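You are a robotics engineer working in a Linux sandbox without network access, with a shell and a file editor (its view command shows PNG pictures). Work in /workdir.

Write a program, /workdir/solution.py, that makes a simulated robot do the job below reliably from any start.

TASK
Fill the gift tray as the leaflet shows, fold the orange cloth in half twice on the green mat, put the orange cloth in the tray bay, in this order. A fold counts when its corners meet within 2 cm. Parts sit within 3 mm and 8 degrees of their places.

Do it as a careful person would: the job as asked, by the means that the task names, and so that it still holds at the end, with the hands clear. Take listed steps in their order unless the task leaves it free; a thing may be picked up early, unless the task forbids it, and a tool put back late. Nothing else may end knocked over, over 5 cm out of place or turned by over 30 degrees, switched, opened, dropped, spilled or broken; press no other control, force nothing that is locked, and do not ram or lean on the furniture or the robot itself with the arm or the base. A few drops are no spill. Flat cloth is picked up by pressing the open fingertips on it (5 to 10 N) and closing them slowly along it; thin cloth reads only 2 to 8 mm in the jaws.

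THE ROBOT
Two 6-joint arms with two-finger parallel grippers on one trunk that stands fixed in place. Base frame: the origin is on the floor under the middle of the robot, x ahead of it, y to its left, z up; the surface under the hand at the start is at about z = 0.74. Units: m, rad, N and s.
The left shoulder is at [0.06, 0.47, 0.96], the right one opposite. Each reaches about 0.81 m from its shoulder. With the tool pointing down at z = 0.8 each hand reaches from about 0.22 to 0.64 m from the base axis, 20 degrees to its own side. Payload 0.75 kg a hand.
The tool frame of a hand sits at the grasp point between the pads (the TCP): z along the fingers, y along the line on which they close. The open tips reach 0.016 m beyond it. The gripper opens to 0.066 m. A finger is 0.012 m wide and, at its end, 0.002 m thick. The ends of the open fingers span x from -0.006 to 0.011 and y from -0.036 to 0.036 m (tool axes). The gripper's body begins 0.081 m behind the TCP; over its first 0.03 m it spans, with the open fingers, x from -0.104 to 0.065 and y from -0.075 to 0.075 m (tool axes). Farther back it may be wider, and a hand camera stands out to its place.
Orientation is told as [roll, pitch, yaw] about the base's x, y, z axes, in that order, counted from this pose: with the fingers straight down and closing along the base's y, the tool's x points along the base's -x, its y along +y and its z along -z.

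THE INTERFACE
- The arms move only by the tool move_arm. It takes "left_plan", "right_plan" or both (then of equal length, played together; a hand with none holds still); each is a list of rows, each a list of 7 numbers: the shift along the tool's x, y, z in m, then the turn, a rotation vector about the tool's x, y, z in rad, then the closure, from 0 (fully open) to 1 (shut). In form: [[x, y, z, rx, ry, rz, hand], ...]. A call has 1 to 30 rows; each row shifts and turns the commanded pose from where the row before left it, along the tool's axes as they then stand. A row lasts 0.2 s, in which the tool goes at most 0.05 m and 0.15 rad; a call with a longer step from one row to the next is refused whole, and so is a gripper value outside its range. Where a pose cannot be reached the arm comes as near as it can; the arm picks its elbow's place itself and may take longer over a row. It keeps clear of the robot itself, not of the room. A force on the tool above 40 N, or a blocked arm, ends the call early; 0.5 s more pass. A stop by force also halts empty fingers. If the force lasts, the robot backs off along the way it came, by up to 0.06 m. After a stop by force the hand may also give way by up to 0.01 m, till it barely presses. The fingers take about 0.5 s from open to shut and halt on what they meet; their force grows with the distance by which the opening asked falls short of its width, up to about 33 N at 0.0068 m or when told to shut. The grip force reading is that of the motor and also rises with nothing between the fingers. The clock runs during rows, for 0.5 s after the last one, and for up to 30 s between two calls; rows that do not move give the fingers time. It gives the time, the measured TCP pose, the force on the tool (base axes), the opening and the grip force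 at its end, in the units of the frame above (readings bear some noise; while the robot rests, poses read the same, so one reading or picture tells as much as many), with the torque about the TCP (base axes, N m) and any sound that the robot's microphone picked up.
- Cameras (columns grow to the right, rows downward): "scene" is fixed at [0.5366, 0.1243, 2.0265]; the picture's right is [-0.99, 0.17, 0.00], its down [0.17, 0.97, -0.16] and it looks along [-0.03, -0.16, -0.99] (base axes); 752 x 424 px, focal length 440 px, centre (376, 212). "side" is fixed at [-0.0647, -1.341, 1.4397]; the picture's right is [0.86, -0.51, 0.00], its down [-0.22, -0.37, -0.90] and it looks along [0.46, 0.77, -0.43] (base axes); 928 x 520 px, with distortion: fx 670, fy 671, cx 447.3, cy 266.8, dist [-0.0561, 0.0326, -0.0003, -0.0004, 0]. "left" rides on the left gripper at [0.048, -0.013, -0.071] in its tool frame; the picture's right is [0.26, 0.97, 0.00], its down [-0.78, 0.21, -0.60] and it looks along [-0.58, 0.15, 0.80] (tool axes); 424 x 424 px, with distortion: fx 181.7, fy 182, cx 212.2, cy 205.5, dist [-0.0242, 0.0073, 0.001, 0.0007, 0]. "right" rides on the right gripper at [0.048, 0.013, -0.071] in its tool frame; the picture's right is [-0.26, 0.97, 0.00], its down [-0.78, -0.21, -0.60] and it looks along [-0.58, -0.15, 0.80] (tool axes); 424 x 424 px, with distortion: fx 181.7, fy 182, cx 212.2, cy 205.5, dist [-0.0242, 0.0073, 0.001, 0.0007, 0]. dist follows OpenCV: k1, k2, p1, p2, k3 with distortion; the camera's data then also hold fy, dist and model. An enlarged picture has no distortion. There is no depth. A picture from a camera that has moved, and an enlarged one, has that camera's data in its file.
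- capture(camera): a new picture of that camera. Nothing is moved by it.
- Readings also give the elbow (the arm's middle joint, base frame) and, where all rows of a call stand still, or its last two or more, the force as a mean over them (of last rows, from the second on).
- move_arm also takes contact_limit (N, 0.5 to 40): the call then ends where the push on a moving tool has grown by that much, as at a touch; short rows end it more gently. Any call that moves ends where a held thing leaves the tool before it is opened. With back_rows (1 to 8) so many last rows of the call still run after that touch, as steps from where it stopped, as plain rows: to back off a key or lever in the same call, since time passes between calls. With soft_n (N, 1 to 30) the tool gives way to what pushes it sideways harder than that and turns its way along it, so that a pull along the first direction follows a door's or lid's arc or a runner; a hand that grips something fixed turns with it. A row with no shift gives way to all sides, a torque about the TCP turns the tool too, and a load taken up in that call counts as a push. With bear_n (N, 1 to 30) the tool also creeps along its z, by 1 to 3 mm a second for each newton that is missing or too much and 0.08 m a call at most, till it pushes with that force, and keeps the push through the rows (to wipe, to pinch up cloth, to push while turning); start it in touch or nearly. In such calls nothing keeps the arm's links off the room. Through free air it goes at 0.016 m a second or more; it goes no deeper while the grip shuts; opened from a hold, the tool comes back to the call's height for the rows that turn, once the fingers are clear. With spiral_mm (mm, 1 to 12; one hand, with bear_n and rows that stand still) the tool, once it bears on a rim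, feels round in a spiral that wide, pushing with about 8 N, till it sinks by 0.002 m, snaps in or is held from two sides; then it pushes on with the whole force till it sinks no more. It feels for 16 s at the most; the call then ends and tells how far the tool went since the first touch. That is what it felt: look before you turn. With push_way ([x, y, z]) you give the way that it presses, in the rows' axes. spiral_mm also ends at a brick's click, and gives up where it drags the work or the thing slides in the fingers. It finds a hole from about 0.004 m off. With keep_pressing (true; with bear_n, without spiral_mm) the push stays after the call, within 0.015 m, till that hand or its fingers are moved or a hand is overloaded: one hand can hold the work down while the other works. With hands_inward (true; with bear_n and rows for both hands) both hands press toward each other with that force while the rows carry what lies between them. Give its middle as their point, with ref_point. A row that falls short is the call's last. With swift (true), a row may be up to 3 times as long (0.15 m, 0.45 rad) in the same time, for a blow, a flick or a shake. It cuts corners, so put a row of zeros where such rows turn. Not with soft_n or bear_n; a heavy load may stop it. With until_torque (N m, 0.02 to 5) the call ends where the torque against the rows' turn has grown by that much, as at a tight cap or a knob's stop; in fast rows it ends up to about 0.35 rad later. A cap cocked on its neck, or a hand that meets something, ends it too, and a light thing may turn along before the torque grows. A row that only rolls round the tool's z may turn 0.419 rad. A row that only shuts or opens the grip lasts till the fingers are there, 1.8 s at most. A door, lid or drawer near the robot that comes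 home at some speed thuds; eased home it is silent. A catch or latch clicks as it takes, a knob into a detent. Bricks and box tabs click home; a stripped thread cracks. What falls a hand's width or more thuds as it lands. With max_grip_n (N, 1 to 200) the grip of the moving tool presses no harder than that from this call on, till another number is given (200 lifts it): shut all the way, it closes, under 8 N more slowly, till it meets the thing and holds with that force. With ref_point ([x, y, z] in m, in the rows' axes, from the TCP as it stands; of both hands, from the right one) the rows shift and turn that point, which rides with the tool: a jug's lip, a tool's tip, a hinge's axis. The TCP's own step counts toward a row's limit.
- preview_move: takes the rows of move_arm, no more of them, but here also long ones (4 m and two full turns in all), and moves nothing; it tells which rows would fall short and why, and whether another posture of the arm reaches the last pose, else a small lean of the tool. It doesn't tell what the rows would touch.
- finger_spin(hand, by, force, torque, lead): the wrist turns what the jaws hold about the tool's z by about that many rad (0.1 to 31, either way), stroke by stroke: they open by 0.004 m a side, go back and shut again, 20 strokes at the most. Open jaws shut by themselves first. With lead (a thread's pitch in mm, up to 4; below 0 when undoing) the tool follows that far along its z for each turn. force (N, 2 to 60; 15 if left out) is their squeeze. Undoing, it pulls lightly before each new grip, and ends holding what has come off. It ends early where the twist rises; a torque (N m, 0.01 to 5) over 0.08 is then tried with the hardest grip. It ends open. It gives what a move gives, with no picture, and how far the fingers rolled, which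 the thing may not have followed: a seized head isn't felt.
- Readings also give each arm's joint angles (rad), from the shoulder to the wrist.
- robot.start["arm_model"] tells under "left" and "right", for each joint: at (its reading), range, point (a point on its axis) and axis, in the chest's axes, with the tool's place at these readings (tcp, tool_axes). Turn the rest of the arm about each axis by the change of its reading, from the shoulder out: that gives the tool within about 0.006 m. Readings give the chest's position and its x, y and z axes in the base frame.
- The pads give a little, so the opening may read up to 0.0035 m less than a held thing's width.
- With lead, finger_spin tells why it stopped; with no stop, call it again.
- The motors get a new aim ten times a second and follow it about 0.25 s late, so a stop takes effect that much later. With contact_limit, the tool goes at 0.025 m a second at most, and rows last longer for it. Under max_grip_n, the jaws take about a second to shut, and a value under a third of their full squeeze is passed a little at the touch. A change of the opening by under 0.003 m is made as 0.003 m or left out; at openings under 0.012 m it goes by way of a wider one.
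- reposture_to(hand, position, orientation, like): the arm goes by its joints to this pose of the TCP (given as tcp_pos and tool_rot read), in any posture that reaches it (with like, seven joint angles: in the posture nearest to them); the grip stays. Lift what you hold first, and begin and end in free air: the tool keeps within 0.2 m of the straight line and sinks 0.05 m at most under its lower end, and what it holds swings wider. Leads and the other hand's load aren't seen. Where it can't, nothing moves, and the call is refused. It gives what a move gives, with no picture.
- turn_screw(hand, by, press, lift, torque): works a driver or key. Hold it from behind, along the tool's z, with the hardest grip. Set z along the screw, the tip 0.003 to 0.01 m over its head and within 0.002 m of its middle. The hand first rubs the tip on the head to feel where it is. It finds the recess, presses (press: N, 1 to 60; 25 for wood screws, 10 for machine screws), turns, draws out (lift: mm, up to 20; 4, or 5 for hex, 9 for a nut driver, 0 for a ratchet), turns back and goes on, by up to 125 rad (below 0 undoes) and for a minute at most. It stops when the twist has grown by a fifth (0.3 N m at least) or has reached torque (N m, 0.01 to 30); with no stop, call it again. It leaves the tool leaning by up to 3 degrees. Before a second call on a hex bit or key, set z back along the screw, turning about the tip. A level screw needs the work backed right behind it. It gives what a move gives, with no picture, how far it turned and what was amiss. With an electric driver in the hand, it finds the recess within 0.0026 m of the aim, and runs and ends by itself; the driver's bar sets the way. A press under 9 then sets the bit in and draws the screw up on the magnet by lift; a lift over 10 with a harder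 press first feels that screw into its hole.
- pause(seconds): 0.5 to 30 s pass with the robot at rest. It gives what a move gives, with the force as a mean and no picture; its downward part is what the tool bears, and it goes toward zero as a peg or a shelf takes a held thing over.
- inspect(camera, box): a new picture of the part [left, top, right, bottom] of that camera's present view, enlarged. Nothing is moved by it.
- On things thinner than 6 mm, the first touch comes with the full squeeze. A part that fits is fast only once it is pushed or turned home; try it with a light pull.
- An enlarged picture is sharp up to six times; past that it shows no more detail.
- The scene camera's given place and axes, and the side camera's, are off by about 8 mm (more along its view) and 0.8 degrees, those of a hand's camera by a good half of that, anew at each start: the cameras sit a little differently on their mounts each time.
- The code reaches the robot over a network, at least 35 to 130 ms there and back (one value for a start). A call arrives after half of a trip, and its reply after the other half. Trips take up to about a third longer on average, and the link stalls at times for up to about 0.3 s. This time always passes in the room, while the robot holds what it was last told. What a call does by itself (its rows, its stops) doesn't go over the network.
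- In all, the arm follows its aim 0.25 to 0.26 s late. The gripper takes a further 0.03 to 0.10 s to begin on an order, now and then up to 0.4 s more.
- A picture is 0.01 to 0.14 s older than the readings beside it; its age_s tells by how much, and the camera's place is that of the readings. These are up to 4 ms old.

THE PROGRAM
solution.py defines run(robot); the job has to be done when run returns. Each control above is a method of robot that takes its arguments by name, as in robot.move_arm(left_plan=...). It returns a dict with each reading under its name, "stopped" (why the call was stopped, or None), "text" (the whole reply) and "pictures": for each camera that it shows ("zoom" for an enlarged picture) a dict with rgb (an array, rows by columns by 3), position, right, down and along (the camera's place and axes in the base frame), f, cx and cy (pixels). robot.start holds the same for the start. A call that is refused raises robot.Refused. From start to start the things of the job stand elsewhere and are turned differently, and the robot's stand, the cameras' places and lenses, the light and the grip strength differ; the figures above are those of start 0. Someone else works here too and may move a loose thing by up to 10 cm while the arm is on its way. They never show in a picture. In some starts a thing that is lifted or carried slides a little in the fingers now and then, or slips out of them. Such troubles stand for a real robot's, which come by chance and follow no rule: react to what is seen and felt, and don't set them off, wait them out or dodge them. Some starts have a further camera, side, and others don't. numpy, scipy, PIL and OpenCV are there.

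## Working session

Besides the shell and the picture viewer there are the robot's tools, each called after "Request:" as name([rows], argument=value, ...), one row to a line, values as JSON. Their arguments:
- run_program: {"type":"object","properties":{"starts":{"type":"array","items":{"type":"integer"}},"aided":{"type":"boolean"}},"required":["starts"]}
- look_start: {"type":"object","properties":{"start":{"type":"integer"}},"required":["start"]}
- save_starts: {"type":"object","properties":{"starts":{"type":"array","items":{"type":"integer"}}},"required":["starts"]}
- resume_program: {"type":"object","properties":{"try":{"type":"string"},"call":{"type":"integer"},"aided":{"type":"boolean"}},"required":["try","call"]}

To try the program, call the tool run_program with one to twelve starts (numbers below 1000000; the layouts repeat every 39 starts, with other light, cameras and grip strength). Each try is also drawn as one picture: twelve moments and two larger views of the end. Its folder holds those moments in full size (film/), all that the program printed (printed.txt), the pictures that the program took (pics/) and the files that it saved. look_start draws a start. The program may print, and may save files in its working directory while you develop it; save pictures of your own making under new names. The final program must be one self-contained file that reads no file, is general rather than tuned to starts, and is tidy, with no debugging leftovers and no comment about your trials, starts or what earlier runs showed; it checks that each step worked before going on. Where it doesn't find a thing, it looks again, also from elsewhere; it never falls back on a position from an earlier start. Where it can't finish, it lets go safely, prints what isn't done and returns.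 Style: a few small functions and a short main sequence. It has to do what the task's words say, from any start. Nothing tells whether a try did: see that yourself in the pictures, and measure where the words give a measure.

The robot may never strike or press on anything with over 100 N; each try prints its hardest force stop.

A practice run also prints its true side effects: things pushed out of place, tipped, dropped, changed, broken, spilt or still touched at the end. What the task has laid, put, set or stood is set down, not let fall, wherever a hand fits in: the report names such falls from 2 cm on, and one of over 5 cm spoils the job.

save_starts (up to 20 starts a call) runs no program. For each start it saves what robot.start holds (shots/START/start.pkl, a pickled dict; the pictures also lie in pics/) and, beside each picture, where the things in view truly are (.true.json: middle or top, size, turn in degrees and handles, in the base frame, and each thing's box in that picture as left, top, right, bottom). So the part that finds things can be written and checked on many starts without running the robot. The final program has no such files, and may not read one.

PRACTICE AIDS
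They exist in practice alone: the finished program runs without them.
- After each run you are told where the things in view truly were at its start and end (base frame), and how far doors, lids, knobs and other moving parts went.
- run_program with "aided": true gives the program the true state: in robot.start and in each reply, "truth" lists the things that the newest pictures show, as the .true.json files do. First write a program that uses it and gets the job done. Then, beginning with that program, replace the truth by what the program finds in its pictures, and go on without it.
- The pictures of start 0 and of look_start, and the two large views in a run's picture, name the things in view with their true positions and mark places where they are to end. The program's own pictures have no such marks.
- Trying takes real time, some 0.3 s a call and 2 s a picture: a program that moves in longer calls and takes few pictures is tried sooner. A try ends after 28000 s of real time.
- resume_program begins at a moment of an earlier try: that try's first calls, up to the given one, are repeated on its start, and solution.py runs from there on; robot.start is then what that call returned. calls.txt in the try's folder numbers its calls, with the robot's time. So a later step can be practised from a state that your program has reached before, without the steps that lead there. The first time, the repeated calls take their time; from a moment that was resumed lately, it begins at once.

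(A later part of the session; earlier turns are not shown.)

```bash
cd /workdir && ls && cat mk.sh && wc -l src/*.py x*.py && cat src/a_geom.py
```

```text
__pycache__
an1.py
an2.py
an3.py
base.py
dev.py
fit1.py
fit2.py
last.py
mk.sh
pics
runs
sh.py
shots
solution.py
src
start0
tmp
tools_sheet.py
x1.py
x10r.py
x11r.py
x12r.py
x13r.py
x14r.py
x2.py
x2r.py
x3r.py
x4r.py
x5r.py
x6r.py
x7r.py
x8.py
x8r.py
x9r.py
xbase.py
#!/bin/bash
# usage: [CP=runs/NNN_startS/cp_N.pkl] ./mk.sh files...
cat src/a_geom.py src/b_arm.py xbase.py "$@" > solution.py
[ -n "$CP" ] && python3 -c "import zlib,base64;print('CP=',repr(base64.b64encode(zlib.compress(open('$CP','rb').read()))))" >> solution.py
python3 -m py_compile solution.py
  397 src/a_geom.py
  175 src/b_arm.py
   29 x1.py
   28 x10r.py
   19 x11r.py
   30 x12r.py
   17 x13r.py
   17 x14r.py
   45 x2.py
    4 x2r.py
   27 x3r.py
   15 x4r.py
    4 x5r.py
   38 x6r.py
   12 x7r.py
   52 x8.py
    7 x8r.py
   26 x9r.py
   62 xbase.py
 1004 total
import cv2
import numpy as np
from scipy.ndimage import gaussian_filter, map_coordinates
from scipy.spatial.transform import Rotation

TABLE = 0.74
UP = np.array([0.0, 0.0, 1.0])
MM = 0.001
DEG = np.pi / 180

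# Half length, half width, wall, rim height and floor height of the tray.
TRAY_X, TRAY_Y, WALL, RIM, FLOOR = 0.153, 0.122, 0.006, 0.024, 0.005
BAY_X, BLOCK_X, WELL_X, WELL_FLOOR = -0.031, 0.085, 0.116, 0.012
# The leaflet's row of wells from left to right: (y on the tray, radius).
WELLS = {"stand": (0.094, 0.0147), "blue jar": (0.053, 0.0197), "bell": (0.0023, 0.0227),
         "green jar": (-0.046, 0.0197), "candlestick": (-0.092, 0.0177)}

# Profiles of the turned parts as (radius, height) in mm.
JAR = [(16.2, 0), (18, 1.8), (18, 32), (16.5, 37.5), (12, 42), (2.6, 44.5), (4.3, 47), (1.7, 51)]
PROFILES = {
    "stand": [(11.2, 0), (13, 2), (13, 30), (11.3, 34)],
    "blue jar": JAR,
    "green jar": JAR,
    "bell": [(20, 0), (21, 1), (21, 2.5), (19, 6.5), (17.3, 14), (14.5, 29), (12, 34), (5.6, 38.5),
             (6.7, 50), (6.7, 74), (4, 79)],
    "candlestick": [(15, 0), (16, 1), (16, 3.5), (5.6, 9), (5.6, 22), (13, 27), (13, 43), (14, 45), (14, 46)],
    "candle": [(9, 0), (10, 1), (10, 45.5), (1.5, 51)],
    "stick": [(5, 0), (6, 1), (6, 30), (3, 36)],
}


# ---------------------------------------------------------------- poses

def pose(position=(0, 0, 0), rotvec=(0, 0, 0)):
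    T = np.eye(4)
    T[:3, :3] = cv2.Rodrigues(np.array(rotvec, float))[0]
    T[:3, 3] = position
    return T


def nudge(v):
    """The pose of a six-vector: a shift and a rotation vector."""
    return pose(v[:3], v[3:])


def six(T):
    return np.r_[T[:3, 3], Rotation.from_matrix(T[:3, :3]).as_rotvec()]


def inv(T):
    out = np.eye(4)
    out[:3, :3] = T[:3, :3].T
    out[:3, 3] = -T[:3, 3] @ T[:3, :3]
    return out


def carry(T, points):
    return np.asarray(points) @ T[:3, :3].T + T[:3, 3]


def unit(v):
    return v / np.maximum(np.linalg.norm(v, axis=-1, keepdims=True), 1e-12)


def tool_pose(position, yaw=0.0, tilt=0.0, roll=0.0):
    """Fingers down, the camera's side facing away from yaw, the tips leaning toward yaw by tilt."""
    T = np.eye(4)
    T[:3, :3] = Rotation.from_euler("xyz", [roll, -tilt, yaw]).as_matrix() @ np.diag([-1.0, 1, -1])
    T[:3, 3] = position
    return T


def circle(radius, z, n=48):
    a = np.linspace(0, 2 * np.pi, n + 1)
    return np.c_[radius * np.cos(a), radius * np.sin(a), np.full(n + 1, z)]


# ---------------------------------------------------------------- pictures

class View:
    """One picture with its lens; stated is the camera's pose as the robot tells it."""

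    def __init__(self, picture):
        self.rgb = np.asarray(picture["rgb"])
        self.size = np.array(self.rgb.shape[1::-1])
        self.focal = np.array([picture["f"], picture.get("fy", picture["f"])])
        self.centre = np.array([picture["cx"], picture["cy"]])
        self.dist = np.array(picture.get("dist", np.zeros(5)), float)
        self.stated = pose(picture["position"])
        axes = np.column_stack([picture[k] for k in ("right", "down", "along")])
        self.stated[:3, :3] = Rotation.from_matrix(axes).as_matrix()
        self.smooth = cv2.GaussianBlur(self.rgb.astype(np.float32), (0, 0), 0.7)

    def project(self, points):
        """Pixels of points in the camera's frame."""
        xy = np.clip(points[..., :2] / np.maximum(points[..., 2:], 1e-3), -3, 3)
        x, y = xy[..., 0], xy[..., 1]
        k1, k2, p1, p2, k3 = self.dist
        r = x * x + y * y
        bent = xy * (1 + r * (k1 + r * (k2 + r * k3)))[..., None]
        bent += np.stack([2 * p1 * x * y + p2 * (r + 2 * x * x), p1 * (r + 2 * y * y) + 2 * p2 * x * y], -1)
        return self.centre + self.focal * bent

    def shows(self, pixels, margin=2):
        return ((pixels > margin) & (pixels < self.size - margin)).all(-1)

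    def colours(self, pixels):
        at = [pixels[..., 1] - 0.5, pixels[..., 0] - 0.5]
        return np.stack([map_coordinates(self.smooth[..., c], at, order=1, mode="nearest") for c in range(3)], -1)

    def edge_profiles(self, pixels, normals, contrast, offsets):
        """Along each normal: how surely the wanted kind of edge is there (0 to 1), and how steep it is."""
        line = pixels[:, None] + offsets[None, :, None] * normals[:, None]
        inner, outer = self.colours(line - normals[:, None]), self.colours(line + normals[:, None])
        change = np.log(inner + 12) - np.log(outer + 12)
        light = change.mean(-1)
        any_hue = np.sqrt(((change - light[..., None]) ** 2).sum(-1) * 2 + 0.05 * light ** 2)
        strength = np.where(contrast.any(1)[:, None], (change * contrast[:, None]).sum(-1), any_hue)
        sure = np.clip((strength - 0.05) / 0.17, 0, 1) * self.shows(line)
        return sure, np.linalg.norm(inner - outer, axis=-1)


# ---------------------------------------------------------------- models of what is seen

# How the log colour falls across an edge, from its left to its right as seen from outside the body.
ANY, WARM, PALE, DARK, HOLLOW = (0, 0, 0), (1, -1, 0), (-1, 1, 0), (-0.3, -0.3, -0.3), (-1.6, 0, 0)


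def chain(points, contrast):
    """Rows (start, end, contrast) for the edges along a line of points."""
    points = np.asarray(points, float)
    return np.c_[points[:-1], points[1:], np.tile(contrast, (len(points) - 1, 1))]


def ray_points(eye, points, axis, levels):
    """Where the rays from eye through the points cross the levels, and how far along that is."""
    way = points - eye
    t = (levels[None] - eye[axis]) / np.where(abs(way[:, axis]) < 1e-9, 1e-9, way[:, axis])[:, None]
    return eye + t[..., None] * way[:, None], t


class Part:
    """A turned part. It stands on a level or rides in a hand; its numbers are kept under its name."""

    def __init__(self, name):
        self.name, self.keys = name, [name]
        self.radii, self.heights = np.array(PROFILES[name], float).T * MM
        self.radius, self.height = self.radii.max(), self.heights[-1]
        self.levels = np.unique(np.r_[self.heights, np.arange(0, self.height, 0.002)])
        self.hand = None

    def pose(self, state):
        own = nudge(np.r_[state[self.name], 0])
        return own if self.hand is None else self.hand.true(state) @ self.seat @ own

    def edges(self, eye):
        rows = [chain(circle(r, z), ANY) for r, z in zip(self.radii, self.heights)]
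        heading, away = np.arctan2(eye[1], eye[0]), max(np.hypot(*eye[:2]), 1e-6)
        for i, slope in enumerate(np.diff(self.radii) / np.diff(self.heights)):
            grazing = (self.radii[i] + slope * (eye[2] - self.heights[i])) / away
            for a in (heading + np.arccos(grazing) * np.array([-1, 1]) if abs(grazing) < 1 else []):
                r, z = self.radii[i:i + 2], self.heights[i:i + 2]
                rows.append(chain(np.c_[r * np.cos(a), r * np.sin(a), z], ANY))
        rows = np.vstack(rows)
        return rows[~self.hides(eye, (rows[:, :3] + rows[:, 3:6]) / 2, -0.15 * MM, np.inf)]

    def hides(self, eye, points, margin=0.001, reach=1.0):
        at, t = ray_points(eye, points, 2, self.levels)
        inside = np.hypot(at[..., 0], at[..., 1]) < np.interp(self.levels, self.heights, self.radii) + margin
        return (inside & (t > 0) & (t < reach)).any(1)


class Tray:
    keys = ["tray"]

    def pose(self, state):
        x, y, yaw = state["tray"]
        return pose((x, y, TABLE), UP * yaw)

    def edges(self, eye):
        rows = [chain(circle(r, RIM) + (WELL_X, y, 0), HOLLOW) for y, r in WELLS.values()]
        for out in np.array([(1.0, 0, 0), (0, 1, 0), (-1, 0, 0), (0, -1, 0)]):
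            along = np.cross(UP, out)
            half, length = abs(out) @ (TRAY_X, TRAY_Y, 0), abs(along) @ (TRAY_X, TRAY_Y, 0)
            line = np.linspace(-1, 1, 31)[:, None] * along * (length - 0.012)
            outer, inner = line + out * half, line[::-1] + out * (half - WALL)
            outer[:, 2] = RIM if eye @ out < half else 0
            inner[:, 2] = np.where((eye @ out > half - WALL) | (inner[:, 0] > BLOCK_X), RIM, FLOOR)
            rows += [chain(outer, WARM), chain(inner, PALE)]
        rows = np.vstack(rows)
        low = (rows[:, 2] == FLOOR) | (rows[:, 5] == FLOOR)
        crossing = ray_points(eye, rows[:, :3], 2, np.array([RIM]))[0][:, 0]
        in_bay = (abs(crossing[:, :2] - (BAY_X, 0)) < TRAY_Y - WALL).all(1)
        return rows[~low | (in_bay & (rows[:, 2] == rows[:, 5]))]

    def hides(self, eye, points):
        at = ray_points(eye, points, 2, np.array([RIM]))[0][:, 0]
        return (points[:, 2] < RIM + MM) & (abs(at[:, :2]) < (TRAY_X + MM, TRAY_Y + MM)).all(1)


class Oblong:
    """A flat rectangle on the table, with the numbers x, y, yaw and its two half sides."""
    CORNERS = np.array([(-1.0, 1, 0), (-1, -1, 0), (1, -1, 0), (1, 1, 0)])

    def __init__(self, name, contrast, height):
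        self.keys, self.height = [name], height
        self.rows = np.vstack([chain(np.linspace(a, b, 40), contrast)
                               for a, b in zip(self.CORNERS, np.roll(self.CORNERS, -1, 0))])

    def pose(self, state):
        x, y, yaw, a, b = state[self.keys[0]]
        return pose((x, y, TABLE + self.height), UP * yaw) @ np.diag([a, b, 1, 1])

    def edges(self, eye):
        return self.rows


def in_fingers(points, opening, margin):
    """Which points of the tool's frame lie within margin of a finger."""
    x, y, z = points[..., 0], abs(points[..., 1]) - opening / 2, points[..., 2]
    levels = [-0.081, -0.045, -0.028, -0.015, 0.0175]
    return ((z < 0.0175 + margin) & (z > -0.081)
            & (x > np.interp(z, levels, [-0.026, -0.023, -0.017, -0.0125, -0.0015]) - margin)
            & (x < np.interp(z, levels, [0.026, 0.025, 0.019, 0.015, 0.0085]) + margin)
            & (y > np.interp(z, levels, [0.002, 0.005, 0.004, 0.003, 0.0]) - margin)
            & (y < np.interp(z, levels, [0.042, 0.042, 0.031, 0.015, 0.002]) + margin))


class Fingers:
    """The two fingers as the hand's own camera sees them."""
    keys = []
    OUTLINE = np.array([(15.1, 14.6, -15), (8.4, 0.65, 17.7), (-1.4, 0.1, 16.4), (-21.2, 5.5, -40)]) * MM

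    def __init__(self, hand):
        self.hand = hand

    def pose(self, state):
        return self.hand.true(state)

    def edges(self, eye):
        line = self.OUTLINE + (0, self.hand.opening / 2, 0)
        return np.vstack([chain(line, DARK), chain(line[::-1] * (1, -1, 1), DARK)])

    def hides(self, eye, points):
        at, t = ray_points(eye, points, 2, np.arange(-0.064, 0.0185, 0.0015))
        lean = in_fingers(at, self.hand.opening, 0.0012) & (t > 0) & (t < 1)
        return lean.any(1) | (points[:, 2] < eye[2] + 0.01)


# ---------------------------------------------------------------- fitting models to pictures

class Belief(dict):
    """Named groups of numbers with their joint covariance, updated picture by picture."""

    def __init__(self):
        super().__init__()
        self.slots, self.cov = {}, np.zeros((0, 0))

    def reset(self, name, mean, sigma):
        if name not in self.slots:
            self.slots[name] = len(self.cov) + np.arange(len(sigma))
            self.cov = np.pad(self.cov, (0, len(sigma)))
        slot = self.slots[name]
        self[name] = np.zeros(len(slot)) + mean
        self.cov[slot] = self.cov[:, slot] = 0
        self.cov[slot, slot] = np.square(sigma)

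    def loosen(self, name, sigma):
        self.cov[self.slots[name], self.slots[name]] += np.square(sigma)

    def fade(self, name, kept, sigma):
        """Lets numbers drift back toward zero, with sigma as their spread when all is forgotten."""
        slot = self.slots[name]
        self[name] = self[name] * kept
        self.cov[slot] *= kept
        self.cov[:, slot] *= kept
        self.loosen(name, sigma * np.sqrt(1 - kept ** 2))

    def sigma(self, name):
        return np.sqrt(np.diag(self.cov)[self.slots[name]])

    def modes(self, names):
        """Columns by which all numbers move for independent unit errors in the named ones."""
        rows = np.concatenate([self.slots[n] for n in dict.fromkeys(names)])
        root = np.linalg.cholesky(self.cov[np.ix_(rows, rows)] + 1e-14 * np.eye(len(rows)))
        return np.linalg.solve(root, self.cov[rows]).T

    def shifted(self, change):
        return {name: self[name] + change[slot] for name, slot in self.slots.items()}


class Outline:
    """Points along the visible edges of some bodies, and how their pixels move with the modes."""

    def __init__(self, view, camera, bodies, covers, belief, modes, e):
        def placed(e):
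            state = belief.shifted(modes @ e)
            to_camera = inv(camera.pose(state))
            return [to_camera @ b.pose(state) for b in bodies]

        state = belief.shifted(modes @ e)
        here = placed(e)
        others = np.array([placed(e + 1e-3 * step) for step in np.eye(len(e))])
        blocks = [(b, inv(b.pose(state)) @ camera.pose(state)) for b in covers]
        columns = []
        for i, (body, T) in enumerate(zip(bodies, here)):
            points, tangents, contrast = self.sample(view, body.edges(inv(T)[:3, 3]), T)
            seen = view.shows(view.project(carry(T, points)), 4)
            for cover, to_cover in blocks:
                if cover is not body:
                    seen[seen] = ~cover.hides(to_cover[:3, 3], carry(to_cover @ T, points[seen]))
            points, tangents, contrast = points[seen], tangents[seen], contrast[seen]
            pixels = view.project(carry(T, points))
            along = unit(view.project(carry(T, points + 1e-5 * tangents)) - pixels)
            moved = view.project(np.einsum("kij,nj->nki", others[:, i, :3], np.c_[points, np.ones(len(points))]))
            columns.append((pixels, along[:, ::-1] * (-1, 1), contrast, (moved - pixels[:, None]) / 1e-3,
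                            np.full(len(points), i)))
        self.pixels, self.normals, self.contrast, motion, self.owner = map(np.concatenate, zip(*columns))
        self.slopes = np.einsum("nki,ni->nk", motion, self.normals)
        self.counts = np.bincount(self.owner, minlength=len(bodies))

    @staticmethod
    def sample(view, rows, T):
        ends = carry(T, rows[:, :6].reshape(-1, 2, 3))
        pixels = view.project(ends)
        useful = (ends[..., 2] > 0.01).all(1) & view.shows(pixels, -view.size.min() / 2).any(1)
        rows, lengths = rows[useful], np.linalg.norm(pixels[useful, 1] - pixels[useful, 0], axis=1)
        total = np.r_[0, np.cumsum(lengths)]
        at = np.interp(np.arange(1, total[-1], max(2.5, total[-1] / 400)), total, np.arange(len(total)))
        rows, way = rows[at.astype(int)], rows[at.astype(int), 3:6] - rows[at.astype(int), :3]
        return rows[:, :3] + (at % 1)[:, None] * way, unit(way), rows[:, 6:]


def coarse_match(view, outline, e, spread, rng):
    """The best of many random tries round e, drawn ever closer. Gives it and the spread left."""
    reach = int(np.clip(3.5 * np.sqrt((outline.slopes ** 2).sum(1).max()) * spread, 5, 70))
    sure, _ = view.edge_profiles(outline.pixels, outline.normals, outline.contrast, np.arange(-reach, reach + 1.0))
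    weights = 1 / np.sqrt(outline.counts[outline.owner] + 30)
    sure = np.pad(sure * weights[:, None], ((0, 0), (1, 1)))
    best, root = np.zeros(len(e)), np.eye(len(e)) * spread
    for _ in range(6):
        tries = best + rng.standard_normal((1200, len(e))) @ root
        blur = max(0.3 * np.sqrt(((outline.slopes @ root.T) ** 2).sum(1).mean()), 0.7)
        soft = gaussian_filter(sure, (0, blur), mode="constant") * np.sqrt(1 + (blur / 1.2) ** 2)
        columns = np.clip(np.rint(tries @ outline.slopes.T).astype(int) + reach + 1, 0, 2 * reach + 2)
        score = 3 * np.minimum(soft, weights[:, None])[np.arange(len(sure)), columns].sum(1)
        elite = tries[np.argsort(score - 0.5 * ((e + tries) ** 2).sum(1))[-60:]]
        best = elite.mean(0)
        root = np.linalg.cholesky(np.cov(elite.T) + 0.15 * root.T @ root).T
    return e + best


def fine_match(view, outline, e, reach):
    """One robust step toward the nearest edges. Gives e, its information, and which points lie on edges."""
    offsets = np.arange(-reach - 0.5, reach + 0.6, 0.5)
    sure, steep = view.edge_profiles(outline.pixels, outline.normals, outline.contrast, offsets)
    peak = np.zeros(steep.shape, bool)
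    peak[:, 1:-1] = (steep[:, 1:-1] >= steep[:, :-2]) & (steep[:, 1:-1] > steep[:, 2:])
    merit = peak * sure * steep ** 0.5 * np.exp(-0.5 * (offsets / reach) ** 2)
    rows, k = np.arange(len(merit)), merit.argmax(1).clip(1, len(offsets) - 2)
    a, b, c = steep[rows, k - 1], steep[rows, k], steep[rows, k + 1]
    found = offsets[k] + 0.25 * np.clip((a - c) / np.minimum(a - 2 * b + c, -1e-6), -1, 1)
    trust = (merit[rows, k] > 0) * sure[rows, k] / (0.6 ** 2 * (1 + outline.counts[outline.owner] / 25))
    step = np.zeros(len(e))
    for scale in np.geomspace(reach, max(0.6, reach / 4), 5):
        weighted = outline.slopes.T * trust / (1 + ((found - outline.slopes @ step) / scale) ** 2)
        information = np.eye(len(e)) + weighted @ outline.slopes
        step = np.linalg.solve(information, weighted @ found - e)
    return e + step, information, (trust > 0) & (sure[rows, k] > 0.3) & (abs(found - outline.slopes @ step) < 1.5)


class Fit:
    """Matches bodies to a view. support tells the share of each outline that lies on edges; keep() adopts it."""

    def __init__(self, belief, view, camera, bodies, covers=()):
        self.belief, self.modes = belief, belief.modes(camera.keys + [k for b in bodies for k in b.keys])
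        self.e, self.information = np.zeros(self.modes.shape[1]), np.eye(self.modes.shape[1])
        self.support, self.counts = dict.fromkeys(bodies, 0.0), dict.fromkeys(bodies, 0)
        rng = np.random.default_rng(0)
        for spread, reach in ((1.2, 0), (0.4, 0), (0, 5), (0, 3), (0, 2)):
            self.outline = outline = Outline(view, camera, bodies, covers, belief, self.modes, self.e)
            if len(outline.pixels) < 8:
                return
            if reach:
                self.e, self.information, self.on_edge = fine_match(view, outline, self.e, reach)
            elif np.sqrt((outline.slopes ** 2).sum(1).mean()) * spread > 1.5:
                self.e = coarse_match(view, outline, self.e, spread, rng)
        hits = np.bincount(outline.owner, self.on_edge, len(bodies))
        self.support = dict(zip(bodies, hits / np.maximum(outline.counts, 1)))
        self.counts = dict(zip(bodies, outline.counts))

    def state(self):
        return self.belief.shifted(self.modes @ self.e)

    def keep(self):
        self.belief.update(self.state())
        self.belief.cov -= self.modes @ (np.eye(len(self.e)) - np.linalg.inv(self.information)) @ self.modes.T
```

```bash
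cd /workdir && cat src/b_arm.py xbase.py x2.py x8.py x14r.py sh.py
```

```text
# ---------------------------------------------------------------- arms

JOINTS = [0, 1, 3, 4, 5, 6]
# Half the way by which each joint's command can move before friction lets the joint follow.
PLAY = np.array([0.15, 0.62, 0.42, 0.28, 0.3, 0.22]) * DEG
SAG = np.array([0.0007] * 3 + [0.2 * DEG] * 3)
JAWS, TIPS, REACH = 0.066, 0.017, 0.597


def between(start, goal, step=0.03, turn=0.1, count=1):
    """Poses along the straight way from start to goal."""
    change = six(inv(start) @ goal)
    count = int(max(count, np.ceil(np.linalg.norm(change[:3]) / step), np.ceil(np.linalg.norm(change[3:]) / turn)))
    return [start @ nudge(change * (i + 1) / count) for i in range(count)]


def shifted(T, by):
    return pose(by) @ T


class Arm:
    """One arm with its hand and camera. Goals are true poses; the belief holds how the readings err."""

    def __init__(self, robot, belief, side):
        self.robot, self.belief, self.side = robot, belief, side
        model, chest = robot.start["arm_model"][side], np.array(robot.start["chest position"])
        self.rest, self.limits = np.array(model["at"])[JOINTS], np.array(model["range"])[JOINTS]
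        self.pivots, self.axes = np.array(model["point"])[JOINTS] + chest, unit(np.array(model["axis"])[JOINTS])
        self.home = pose(model["tcp"] + chest, Rotation.from_matrix(np.transpose(model["tool_axes"])).as_rotvec())
        self.shoulder = self.pivots[1]
        self.keys = [f"{side} {what}" for what in ("joints", "tool", "sag", "mount")]
        belief.reset(self.keys[0], 0, np.array([1, 1, 1, 2.5, 2.5, 2.5]) * DEG)
        belief.reset(self.keys[1], 0, [0.002] * 3 + [0.4 * DEG] * 3)
        belief.reset(self.keys[2], 0, SAG)
        belief.reset(self.keys[3], 0, [0.005] * 3 + [0.4 * DEG] * 3)
        self.q, self.slack, self.closure = self.rest, np.zeros(6), 0.0
        self.read(robot.start)
        self.aim = self.q
        self.mount = inv(self.forward(self.q)[0]) @ View(robot.start["pictures"][side]).stated

    def forward(self, q):
        """The tool's pose and Jacobian at these joint angles."""
        T, pivots, axes = np.eye(4), [], []
        for pivot, axis, angle in zip(self.pivots, self.axes, q - self.rest):
            pivots.append(carry(T, pivot))
            axes.append(T[:3, :3] @ axis)
            turn = pose(rotvec=axis * angle)
            turn[:3, 3] = pivot - turn[:3, :3] @ pivot
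            T = T @ turn
        T = T @ self.home
        return T, np.hstack([np.cross(axes, T[:3, 3] - pivots), axes]).T

    def solve(self, goal, q):
        for _ in range(25):
            T, J = self.forward(q)
            miss = np.r_[goal[:3, 3] - T[:3, 3], cv2.Rodrigues(goal[:3, :3] @ T[:3, :3].T)[0].ravel()]
            if abs(miss).max() < 1e-5:
                break
            step = np.linalg.solve(J.T @ J + 1e-6 * np.eye(6), J.T @ miss)
            q = np.clip(q + step / max(1, abs(step).max() / 0.4), *self.limits.T)
        return q

    def wrist(self, T):
        return carry(T @ inv(self.home), self.pivots[4])

    def stretch(self, T):
        """How far the wrist is from the shoulder with the tool at T."""
        return np.linalg.norm(self.wrist(T) - self.shoulder)

    def true(self, state=None):
        joints, tool, sag, _ = ((state or self.belief)[k] for k in self.keys)
        return self.forward(self.q + joints)[0] @ nudge(tool + sag)

    def pose(self, state):
        """Where the hand's camera truly is."""
        return self.true(state) @ self.mount @ nudge(state[self.keys[3]])

    def read(self, reply):
        roll, pitch, yaw = reply[f"{self.side}_tool_rot"]
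        self.arrive(tool_pose(reply[f"{self.side}_tcp_pos"], yaw, -pitch, roll),
                    np.array(reply[f"{self.side}_joint angles"])[JOINTS])
        self.opening = reply[f"{self.side}_grip_width"]
        self.force = np.array(reply[f"{self.side}_contact_force"])

    def arrive(self, reading, near):
        before, self.q = self.q, self.solve(reading, near)
        self.belief.fade(self.keys[2], np.exp(-np.linalg.norm(self.q - before) / 0.7), SAG)
        return self.q - before

    def look(self, box=None):
        if box is None:
            view = View(self.robot.capture(camera=self.side)["pictures"][self.side])
        else:
            view = View(self.robot.inspect(camera=self.side, box=[int(v) for v in box])["pictures"]["zoom"])
        self.arrive(view.stated @ inv(self.mount), self.q)
        return view

    def rows(self, path, closures):
        """Rows that lead the true tool along the path, each joint's command ahead by its play."""
        joints, tool, sag, _ = (self.belief[k] for k in self.keys)
        q, aim, rows = self.q, self.forward(self.aim)[0], []
        bias = self.aim - self.q - self.slack
        for goal, closure in zip(path, np.broadcast_to(closures, len(path))):
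            goal = goal @ inv(nudge(tool + sag))
            goal = shifted(goal, -max(self.stretch(goal) - REACH, 0) * unit(self.wrist(goal) - self.shoulder))
            before, q = q, self.solve(goal, q + joints) - joints
            self.slack = np.clip(self.slack + 6 * (q - before), -PLAY, PLAY)
            self.aim = q + bias + self.slack
            row = six(inv(aim) @ self.forward(self.aim)[0])
            row /= max(1, np.linalg.norm(row[:3]) / 0.049, np.linalg.norm(row[3:]) / 0.148)
            aim = aim @ nudge(row)
            rows.append([*map(float, row), float(closure)])
        self.aim, self.closure = self.solve(aim, self.aim), rows[-1][6]
        return rows

    def still(self, closures):
        """Rows that only work the jaws."""
        self.closure = float(closures[-1])
        return [[0.0] * 6 + [float(c)] for c in closures]

    def play(self, rows, **options):
        return play({self: rows}, **options)

    def go(self, goal, closure=None, step=0.03, **options):
        path = between(self.true(), goal, step)
        return self.play(self.rows(path, self.closure if closure is None else closure), **options)

    def settle(self, goal, within=0.0005, tries=5):
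        """Small steps till the tool rests at the goal."""
        for _ in range(tries):
            miss = six(inv(goal) @ self.true())
            if np.linalg.norm(miss[:3]) < within and np.linalg.norm(miss[3:]) < 0.4 * DEG:
                break
            self.go(goal)


def play(plans, **options):
    """Plays the rows of one or both arms. Gives why they were stopped, if they were."""
    arms = list(plans)
    for first in range(0, len(plans[arms[0]]), 30):
        reply = arms[0].robot.move_arm(**{f"{a.side}_plan": plans[a][first:first + 30] for a in arms}, **options)
        for arm in arms:
            arm.read(reply)
            arm.reply = reply
            if reply["stopped"] or "bear_n" in options:
                arm.aim, arm.slack = arm.q, np.zeros(6)
        if reply["stopped"]:
            break
    return reply["stopped"]


class Overhead:
    """The fixed camera above the table."""
    keys = ["scene"]

    def __init__(self, robot, belief):
        self.robot, self.first = robot, View(robot.start["pictures"]["scene"])
        belief.reset("scene", 0, [0.008, 0.008, 0.016] + [0.8 * DEG] * 3)

    def pose(self, state):
        return self.first.stated @ nudge(state["scene"])

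    def look(self, box=None):
        if box is None:
            return View(self.robot.capture(camera="scene")["pictures"]["scene"])
        return View(self.robot.inspect(camera="scene", box=[int(v) for v in box])["pictures"]["zoom"])


def box_round(view, camera, points, margin=4):
    """The part of the camera's view that holds these points."""
    pixels = view.project(carry(inv(camera), points))
    low = np.clip(pixels.min(0) - margin, 0, view.size - 24)
    return np.r_[low, np.clip(pixels.max(0) + margin, low + 24, view.size)]

LAYOUTS=[[0.4, 0.147], [0.484, 0.206], [0.407, 0.073], [0.448, 0.125], [0.451, 0.258], [0.451, 0.092], [0.452, 0.245], [0.491, 0.099], [0.426, 0.134], [0.429, 0.229], [0.398, 0.139], [0.433, 0.137], [0.423, 0.176], [0.431, 0.154], [0.413, 0.159], [0.448, 0.077], [0.434, 0.256], [0.441, 0.24], [0.438, 0.14], [0.402, 0.143], [0.436, 0.045], [0.483, 0.07], [0.458, 0.154], [0.424, 0.258], [0.406, 0.128], [0.396, 0.109], [0.529, 0.063], [0.486, 0.018], [0.423, 0.163], [0.423, 0.166], [0.439, 0.009], [0.408, 0.159], [0.452, 0.218], [0.42, 0.234], [0.406, 0.141], [0.467, 0.124], [0.47, 0.129], [0.453, 0.147], [0.429, 0.117]]

import time,pickle
np.set_printoptions(suppress=True,linewidth=200)
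NAMES={'incense stand':'stand','blue powder jar':'blue jar','brass bell':'bell','green powder jar':'green jar','brass candlestick':'candlestick','white candle':'candle','stubby incense stick':'stick'}
def draw(view,fit,scale=1):
    im=cv2.resize(view.rgb[:,:,::-1],None,fx=scale,fy=scale,interpolation=cv2.INTER_CUBIC)
    ok=getattr(fit,'on_edge',np.zeros(len(fit.outline.pixels),bool))
    for u,o in zip(fit.outline.pixels,ok): cv2.circle(im,tuple(((u*scale-.5)*16).astype(int)),12,(255,255,0) if o else (255,0,255),-1,cv2.LINE_AA,4)
    return im
class Counted:
    def __init__(s,robot,start=None,n=0): s._r=robot;s.start=start or robot.start;s.n=n;s.Refused=robot.Refused
    def __getattr__(s,k):
        f=getattr(s._r,k)
        def g(**kw):
            s.n+=1;return f(**kw)
        return g
def slim(st):
    out={k:v for k,v in st.items() if k!='pictures'}
    out['pictures']={c:{**p,'rgb':p['rgb'].shape} for c,p in st['pictures'].items()}
    return out
def resumed(robot):
    import base64,zlib
    d=pickle.loads(zlib.decompress(base64.b64decode(CP)));st=d['start']
    for p in st['pictures'].values(): p['rgb']=np.zeros(p['rgb'],np.uint8)
    x=X(Counted(robot,st,d['n']),False)
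    x.b.update(d['b']);x.b.slots,x.b.cov=d['slots'],d['cov'];x.v=d['v']
    for a in(x.l,x.r): a.__dict__.update(d[a.side])
    return x
class X:
    def cp(s,tag=''):
        d=dict(start=slim(s.robot.start),n=s.robot.n,b=dict(s.b),slots=s.b.slots,cov=s.b.cov,v=s.v)
        for a in(s.l,s.r): d[a.side]={k:getattr(a,k) for k in('q','aim','slack','closure','opening')}
        pickle.dump(d,open('cp_%d.pkl'%s.robot.n,'wb'));print('checkpoint',tag,s.robot.n)
    def __init__(s,robot,fresh=True):
        if fresh: robot=Counted(robot)
        s.v={};s.robot=robot;s.b=Belief();s.l,s.r=Arm(robot,s.b,'left'),Arm(robot,s.b,'right');s.top=Overhead(robot,s.b)
        s.T=T={t['name']:t for t in robot.start['truth']};s.n=0
        c=T['orange cloth'];s.C=C=np.array(c['own_corners']);s.id=int(np.argmin(np.linalg.norm(np.array(LAYOUTS)-c['centre'][:2],axis=1)))
        u=(C[2]+C[3]-C[0]-C[1])/2;v=(C[0]+C[3]-C[1]-C[2])/2
        s.b.reset('cloth',[*C.mean(0)[:2],np.arctan2(u[1],u[0]),np.linalg.norm(u)/2,np.linalg.norm(v)/2],[.0005,.0005,.002,.001,.001])
        s.b.reset('mat',[*T['green mat']['top'][:2],0,.34,.54],[.0005,.0005,.001,.001,.001])
        s.b.reset('tray',[*T['red-lined gift tray']['centre'][:2],0],[.0004,.0004,.001])
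        s.cloth,s.mat,s.tray=Oblong('cloth',WARM,.001),Oblong('mat',PALE,0),Tray()
        for a in(s.l,s.r)*fresh:
            f=Fingers(a);F=Fit(s.b,View(robot.start['pictures'][a.side]),a,[f]);F.keep()
    def calib(s,a,bodies=None,quiet=False):
        v=a.look();f=Fingers(a);before=a.true()
        F=Fit(s.b,v,a,bodies or [s.cloth,s.mat,s.tray],[f,s.tray]);F.keep();d=six(inv(before)@a.true())
        quiet or print(' calib',a.side,' '.join('%.1f(%d)'%(F.support[x],F.counts[x]) for x in F.support),'moved',(d[:3]*1e3).round(1),(d[3:]/DEG).round(2),'J',(s.b[a.keys[0]]/DEG).round(1))
        s.n+=1;cv2.imwrite('fit%02d.png'%s.n,draw(v,F))
    def truth(s,tag='',side=True):
        r=s.robot.capture(camera='scene');c=[t for t in r['truth'] if t['name']=='orange cloth'][0];s.C=np.array(c['own_corners'])
        tag and print(tag,' '.join('%d,%d,%d'%tuple(p) for p in ((s.C-[0,0,.74])*1000).round()),'top %d'%((c['top_z']-.74)*1000),'open',c['lies_open'])
        return s.C
    def zoom(s,cam,P,r):
        v=View(s.robot.start['pictures'][cam]);P=np.array(P)
        s.robot.inspect(camera=cam,box=[int(x) for x in box_round(v,v.stated,P+r*np.array([(1,1,0),(1,-1,0),(-1,1,0),(-1,-1,0),(0,0,.7)]))])
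    def show(s,a,tag,goal=None):
        T=a.true();e='' if goal is None else 'miss %s %s'%(((T[:3,3]-goal[:3,3])*1e3).round(1),(six(inv(goal)@T)[3:]/DEG).round(1))
        print(tag,a.side[0],'t=%.0f'%a.reply['time_s'],e or T[:3,3].round(3),'Fz',a.force[2],'w',a.opening,a.reply[a.side+'_gripper_force'],(a.reply['stopped'] or '')[:70])
def together(paths,closure=None,**kw):
    return play({a:a.rows(p,a.closure if closure is None else closure) for a,p in paths.items()},**kw)
def both_go(goals,closure=None,step=.03,**kw):
    n=max(len(between(a.true(),g,step)) for a,g in goals.items())
    return together({a:between(a.true(),g,step,count=n) for a,g in goals.items()},closure,**kw)
TIP=pose((.0035,0,TIPS))
def tip_pose(p,yaw,tilt=0,roll=0):
    return tool_pose(p,yaw,tilt,roll)@inv(TIP)
def tip(a): return (a.true()@TIP)[:3,3]
def leaned(a,p,yaw,least=0,roll=0):
    for t in np.arange(least,45*DEG,DEG):
        T=tip_pose(p,yaw,t,roll)
        if a.stretch(T)<.58: break
    return T
def pinch(x,G,opening=.066,f=7,n=12,cal=True,dwell=3):
    g0=1-opening/JAWS
    both_go({a:shifted(g,UP*.06) for a,g in G.items()},g0)
    for a in G: cal and x.calib(a,quiet=True)
    both_go({a:shifted(g,UP*.012) for a,g in G.items()},step=.015)
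    both_go({a:shifted(g,UP*.002) for a,g in G.items()},step=.004)
    play({a:a.still([g0]*4+[*np.repeat(g0+np.arange(1,7)*.05,dwell)]) for a in G},bear_n=f)
    play({a:a.still([*np.linspace(g0+.3,1,n)[1:],1]) for a in G},bear_n=f)
    for a in G: x.show(a,'shut',G[a])
def park(x): both_go({x.l:tool_pose([.25,.45,1.0],-30*DEG),x.r:tool_pose([.25,-.45,1.0],30*DEG)},step=.04)
def prep(x):
    c=x.C.mean(0)
    both_go({x.l:tool_pose(c+[-.1,.17,.2],-30*DEG),x.r:tool_pose([.33,-.3,.95],10*DEG)});x.calib(x.l,quiet=True);x.calib(x.r,quiet=True)
def fold1(x,f=6,opening=.066,inset=.028,ymid=.03,xe=.46,way=-1,roll=15*DEG):
    l,r=x.l,x.r;C=x.truth('start');u=unit(C[2]-C[1]);v=np.cross(UP,u);yaw=np.arctan2(u[1],u[0]);sg={l:1,r:-1}
    G={l:leaned(l,(C[0]+C[3])/2-v*inset,yaw-90*DEG,5*DEG),r:leaned(r,(C[1]+C[2])/2+v*inset,yaw+90*DEG,5*DEG)}
    pinch(x,G,opening,f);x.truth('shut');r.look([106,106,318,318]);l.look([106,106,318,318])
    if min(l.opening,r.opening)<.0005: return False
    both_go({a:shifted(a.true(),UP*.08) for a in G},step=.02)
    half=.17-inset-.002
    def at(a,px,h,ro=0): return leaned(a,[px,ymid+sg[a]*half,TABLE+h],-sg[a]*90*DEG,10*DEG,-ro*sg[a])
    both_go({a:at(a,xe-way*.02,.17) for a in G},step=.02);x.truth('hung');x.zoom('side',[xe,ymid,.78],.17)
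    both_go({a:at(a,xe+way*.075,.075,way*roll/2) for a in G},step=.015);x.zoom('side',[xe,ymid,.74],.17)
    both_go({a:at(a,xe+way*.155,.008,way*roll) for a in G},step=.015);x.zoom('side',[xe-.08,ymid,.74],.17)
    for a in G: x.show(a,'laid',at(a,xe+way*.155,.008,way*roll))
    play({a:a.still([.85,.7]) for a in G})
    both_go({a:at(a,xe+way*.19,.012,way*roll) for a in G},step=.01)
    both_go({a:at(a,xe+way*.18,.1,0) for a in G});park(x)
    C=x.truth('folded');c=[xe+way*.07,ymid,.74];x.zoom('scene',c,.19);x.zoom('side',c,.17)
    print('gaps',((C[0]-C[3])*1e3).round(),((C[1]-C[2])*1e3).round())
    return True
def ws(G): return ' '.join('%.1f'%(a.opening*1e3) for a in G)
def down(x,G,g0):
    both_go({a:shifted(g,UP*.012) for a,g in G.items()},g0,step=.015)
    both_go({a:shifted(g,UP*.002) for a,g in G.items()},step=.004)
def close(G,g,n,**kw):
    play({a:a.still(np.linspace(a.closure,g,n+1)[1:]) for a in G},**kw)
def axes(C):
    u=unit(C[2]-C[1]+C[3]-C[0]);return u,np.cross(UP,u),np.arctan2(u[1],u[0])
def toward(a,p,yaw,lean=None,least=0,lim=.58):
    """tip at p, closing axis by yaw, leaning toward `lean` (heading) just enough to reach"""
    p=np.array(p,float)
    if lean is None: lean=np.arctan2(*(p-a.shoulder)[1::-1])
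    for t in np.arange(least,55*DEG,DEG):
        R=pose(rotvec=-t*np.array([-np.sin(lean),np.cos(lean),0]))
        T=pose(p)@R@tool_pose((0,0,0),yaw)@inv(TIP)
        if a.stretch(T)<lim: break
    return T
def ridge_pinch(x,off=0.,inset=.028,f=5):
    l,r=x.l,x.r;C=x.truth('start');u,v,yaw=axes(C)
    G={l:leaned(l,(C[2]+C[3])/2-u*inset+v*off,yaw),r:leaned(r,(C[0]+C[1])/2+u*inset+v*off,yaw)}
    both_go({a:shifted(g,UP*.09) for a,g in G.items()},0)
    for a in G: x.calib(a,quiet=True)
    down(x,G,0)
    close(G,0,4,bear_n=f);x.truth('pressed');x.zoom('side',C.mean(0),.17)
    close(G,.3,6,bear_n=f);r.look([106,106,318,318])
    close(G,1,12,bear_n=f)
    for a in G: x.show(a,'shut',G[a])
    C=x.truth('shut');r.look([106,106,318,318]);x.zoom('side',C.mean(0),.17)
    print('lengths near',[round(1e3*abs((C[i]-tip(r))@v)) for i in (0,1)],'far',[round(1e3*abs((C[i]-tip(l))@v)) for i in (3,2)])
    return G,yaw
def hang_lay(x,yaw,turn,centre,half,way=-1,H=.17,L=.155):
    """spine direction goes from yaw to turn; left hand at +spine end"""
    l,r=x.l,x.r;sg={l:1,r:-1};G=[l,r]
    both_go({a:shifted(a.true(),UP*.08) for a in G},step=.02)
    c0=(tip(l)+tip(r))/2
    def at(a,c,ang,h,half=half):
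        d=np.array([np.cos(ang),np.sin(ang),0]);return toward(a,np.r_[c[:2],TABLE+h]+sg[a]*half*d,ang)
    n=way*np.array([np.sin(turn),-np.cos(turn),0]);centre=np.r_[centre,0]
    start=centre-n*.02
    both_go({a:at(a,c0,yaw,H+.01) for a in G},step=.02)
    k=max(3,int(abs(turn-yaw)/.1))
    together({a:[at(a,c0+(start-c0)*t,yaw+(turn-yaw)*t,H+.01) for t in np.linspace(0,1,k+1)[1:]] for a in G})
    both_go({a:at(a,start,turn,H) for a in G})
    x.truth('hung');x.zoom('side',np.r_[centre[:2],.78],.17);print('held',ws(G))
    both_go({a:at(a,centre+n*.075,turn,.075) for a in G},step=.015);x.zoom('side',np.r_[centre[:2],.74],.17)
    both_go({a:at(a,centre+n*L,turn,.008) for a in G},step=.015)
    for a in G: x.show(a,'laid',at(a,centre+n*L,turn,.008))
    play({a:a.still([.85,.7]) for a in G})
    both_go({a:at(a,centre+n*(L+.035),turn,.012) for a in G},step=.01)
    both_go({a:at(a,centre+n*(L+.025),turn,.1) for a in G});park(x)
    C=x.truth('folded');c=np.r_[(centre+n*.07)[:2],.74];x.zoom('scene',c,.19);x.zoom('side',c,.17)
    return C
def run(robot):
    x=X(robot);prep(x);l,r=x.l,x.r
    V={30:(.047,.003,.003),20:(.047,.008,.008),2:(.066,.003,.003),15:(.047,.024,.024),21:(.036,.004,.004),27:(.055,.004,.004)}[x.id];g0=1-V[0]/JAWS
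    for k,off in enumerate((0,.0971,-.0971)):
        C=x.truth();u,v,yaw=axes(C)
        L,R=[((C[0]+C[3])/2,(C[1]+C[2])/2),(C[0]+u*.0729,C[1]+u*.0729),(C[3]-u*.0729,C[2]-u*.0729)][k]
        G={l:leaned(l,L-v*V[1],yaw-90*DEG),r:leaned(r,R+v*V[2],yaw+90*DEG)}
        both_go({a:shifted(g,UP*.08) for a,g in G.items()},g0)
        for a in G: k or x.calib(a,quiet=True)
        down(x,G,g0);close(G,g0,4,bear_n=3)
        close(G,(1+g0)/2,6,bear_n=3);w=ws(G);r.look([126,76,298,248]);l.look([126,76,298,248])
        close(G,1,8,bear_n=3)
        if max(a.opening for a in G)>.006: close(G,1,4,bear_n=3)
        w2=ws(G);F=[a.force[2] for a in G]
        both_go({a:shifted(G[a],UP*.04) for a in G},step=.015);both_go({a:shifted(G[a],UP*.04) for a in G})
        C=x.truth();print('RESULT',V,k,w,'|',w2,'|',ws(G),F,'lengths',[round(1e3*abs((C[i]-tip(a))@u)) for a,i in((l,0),(l,3),(r,1),(r,2))]);x.zoom('side',tip(r)+v*.04-UP*.03,.08)
        both_go({a:shifted(G[a],UP*.006) for a in G},step=.015);close(G,.5,2);both_go({a:shifted(G[a],UP*.08) for a in G})
import sys
from tools_sheet import *
run=sys.argv[1];h=int(sys.argv[2]);cols=int(sys.argv[3]);sel=sys.argv[4] if len(sys.argv)>4 else ':'
if run=='-': run=sorted(glob.glob('runs/*'))[-1][5:8]
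fs=[]
for d in sorted(glob.glob(f'runs/{run}*')):
    z=sorted(glob.glob(d+'/pics/*zoom.png'))
    if ',' in sel: fs+=[z[i] for i in eval(sel) if -len(z)<=i<len(z)]
    else: fs+=eval('z[%s]'%sel)
ims=[]
for f in fs:
    i=cv2.imread(f);k=min(h/i.shape[0],1.45*h/i.shape[1]);ims.append(cv2.resize(i,None,fx=k,fy=k,interpolation=cv2.INTER_AREA))
sheet(ims,cols,'tmp/a.png',1,labels=[f[9:].replace('/pics','').replace('_zoom.png','') for f in fs]);print(len(fs))
```

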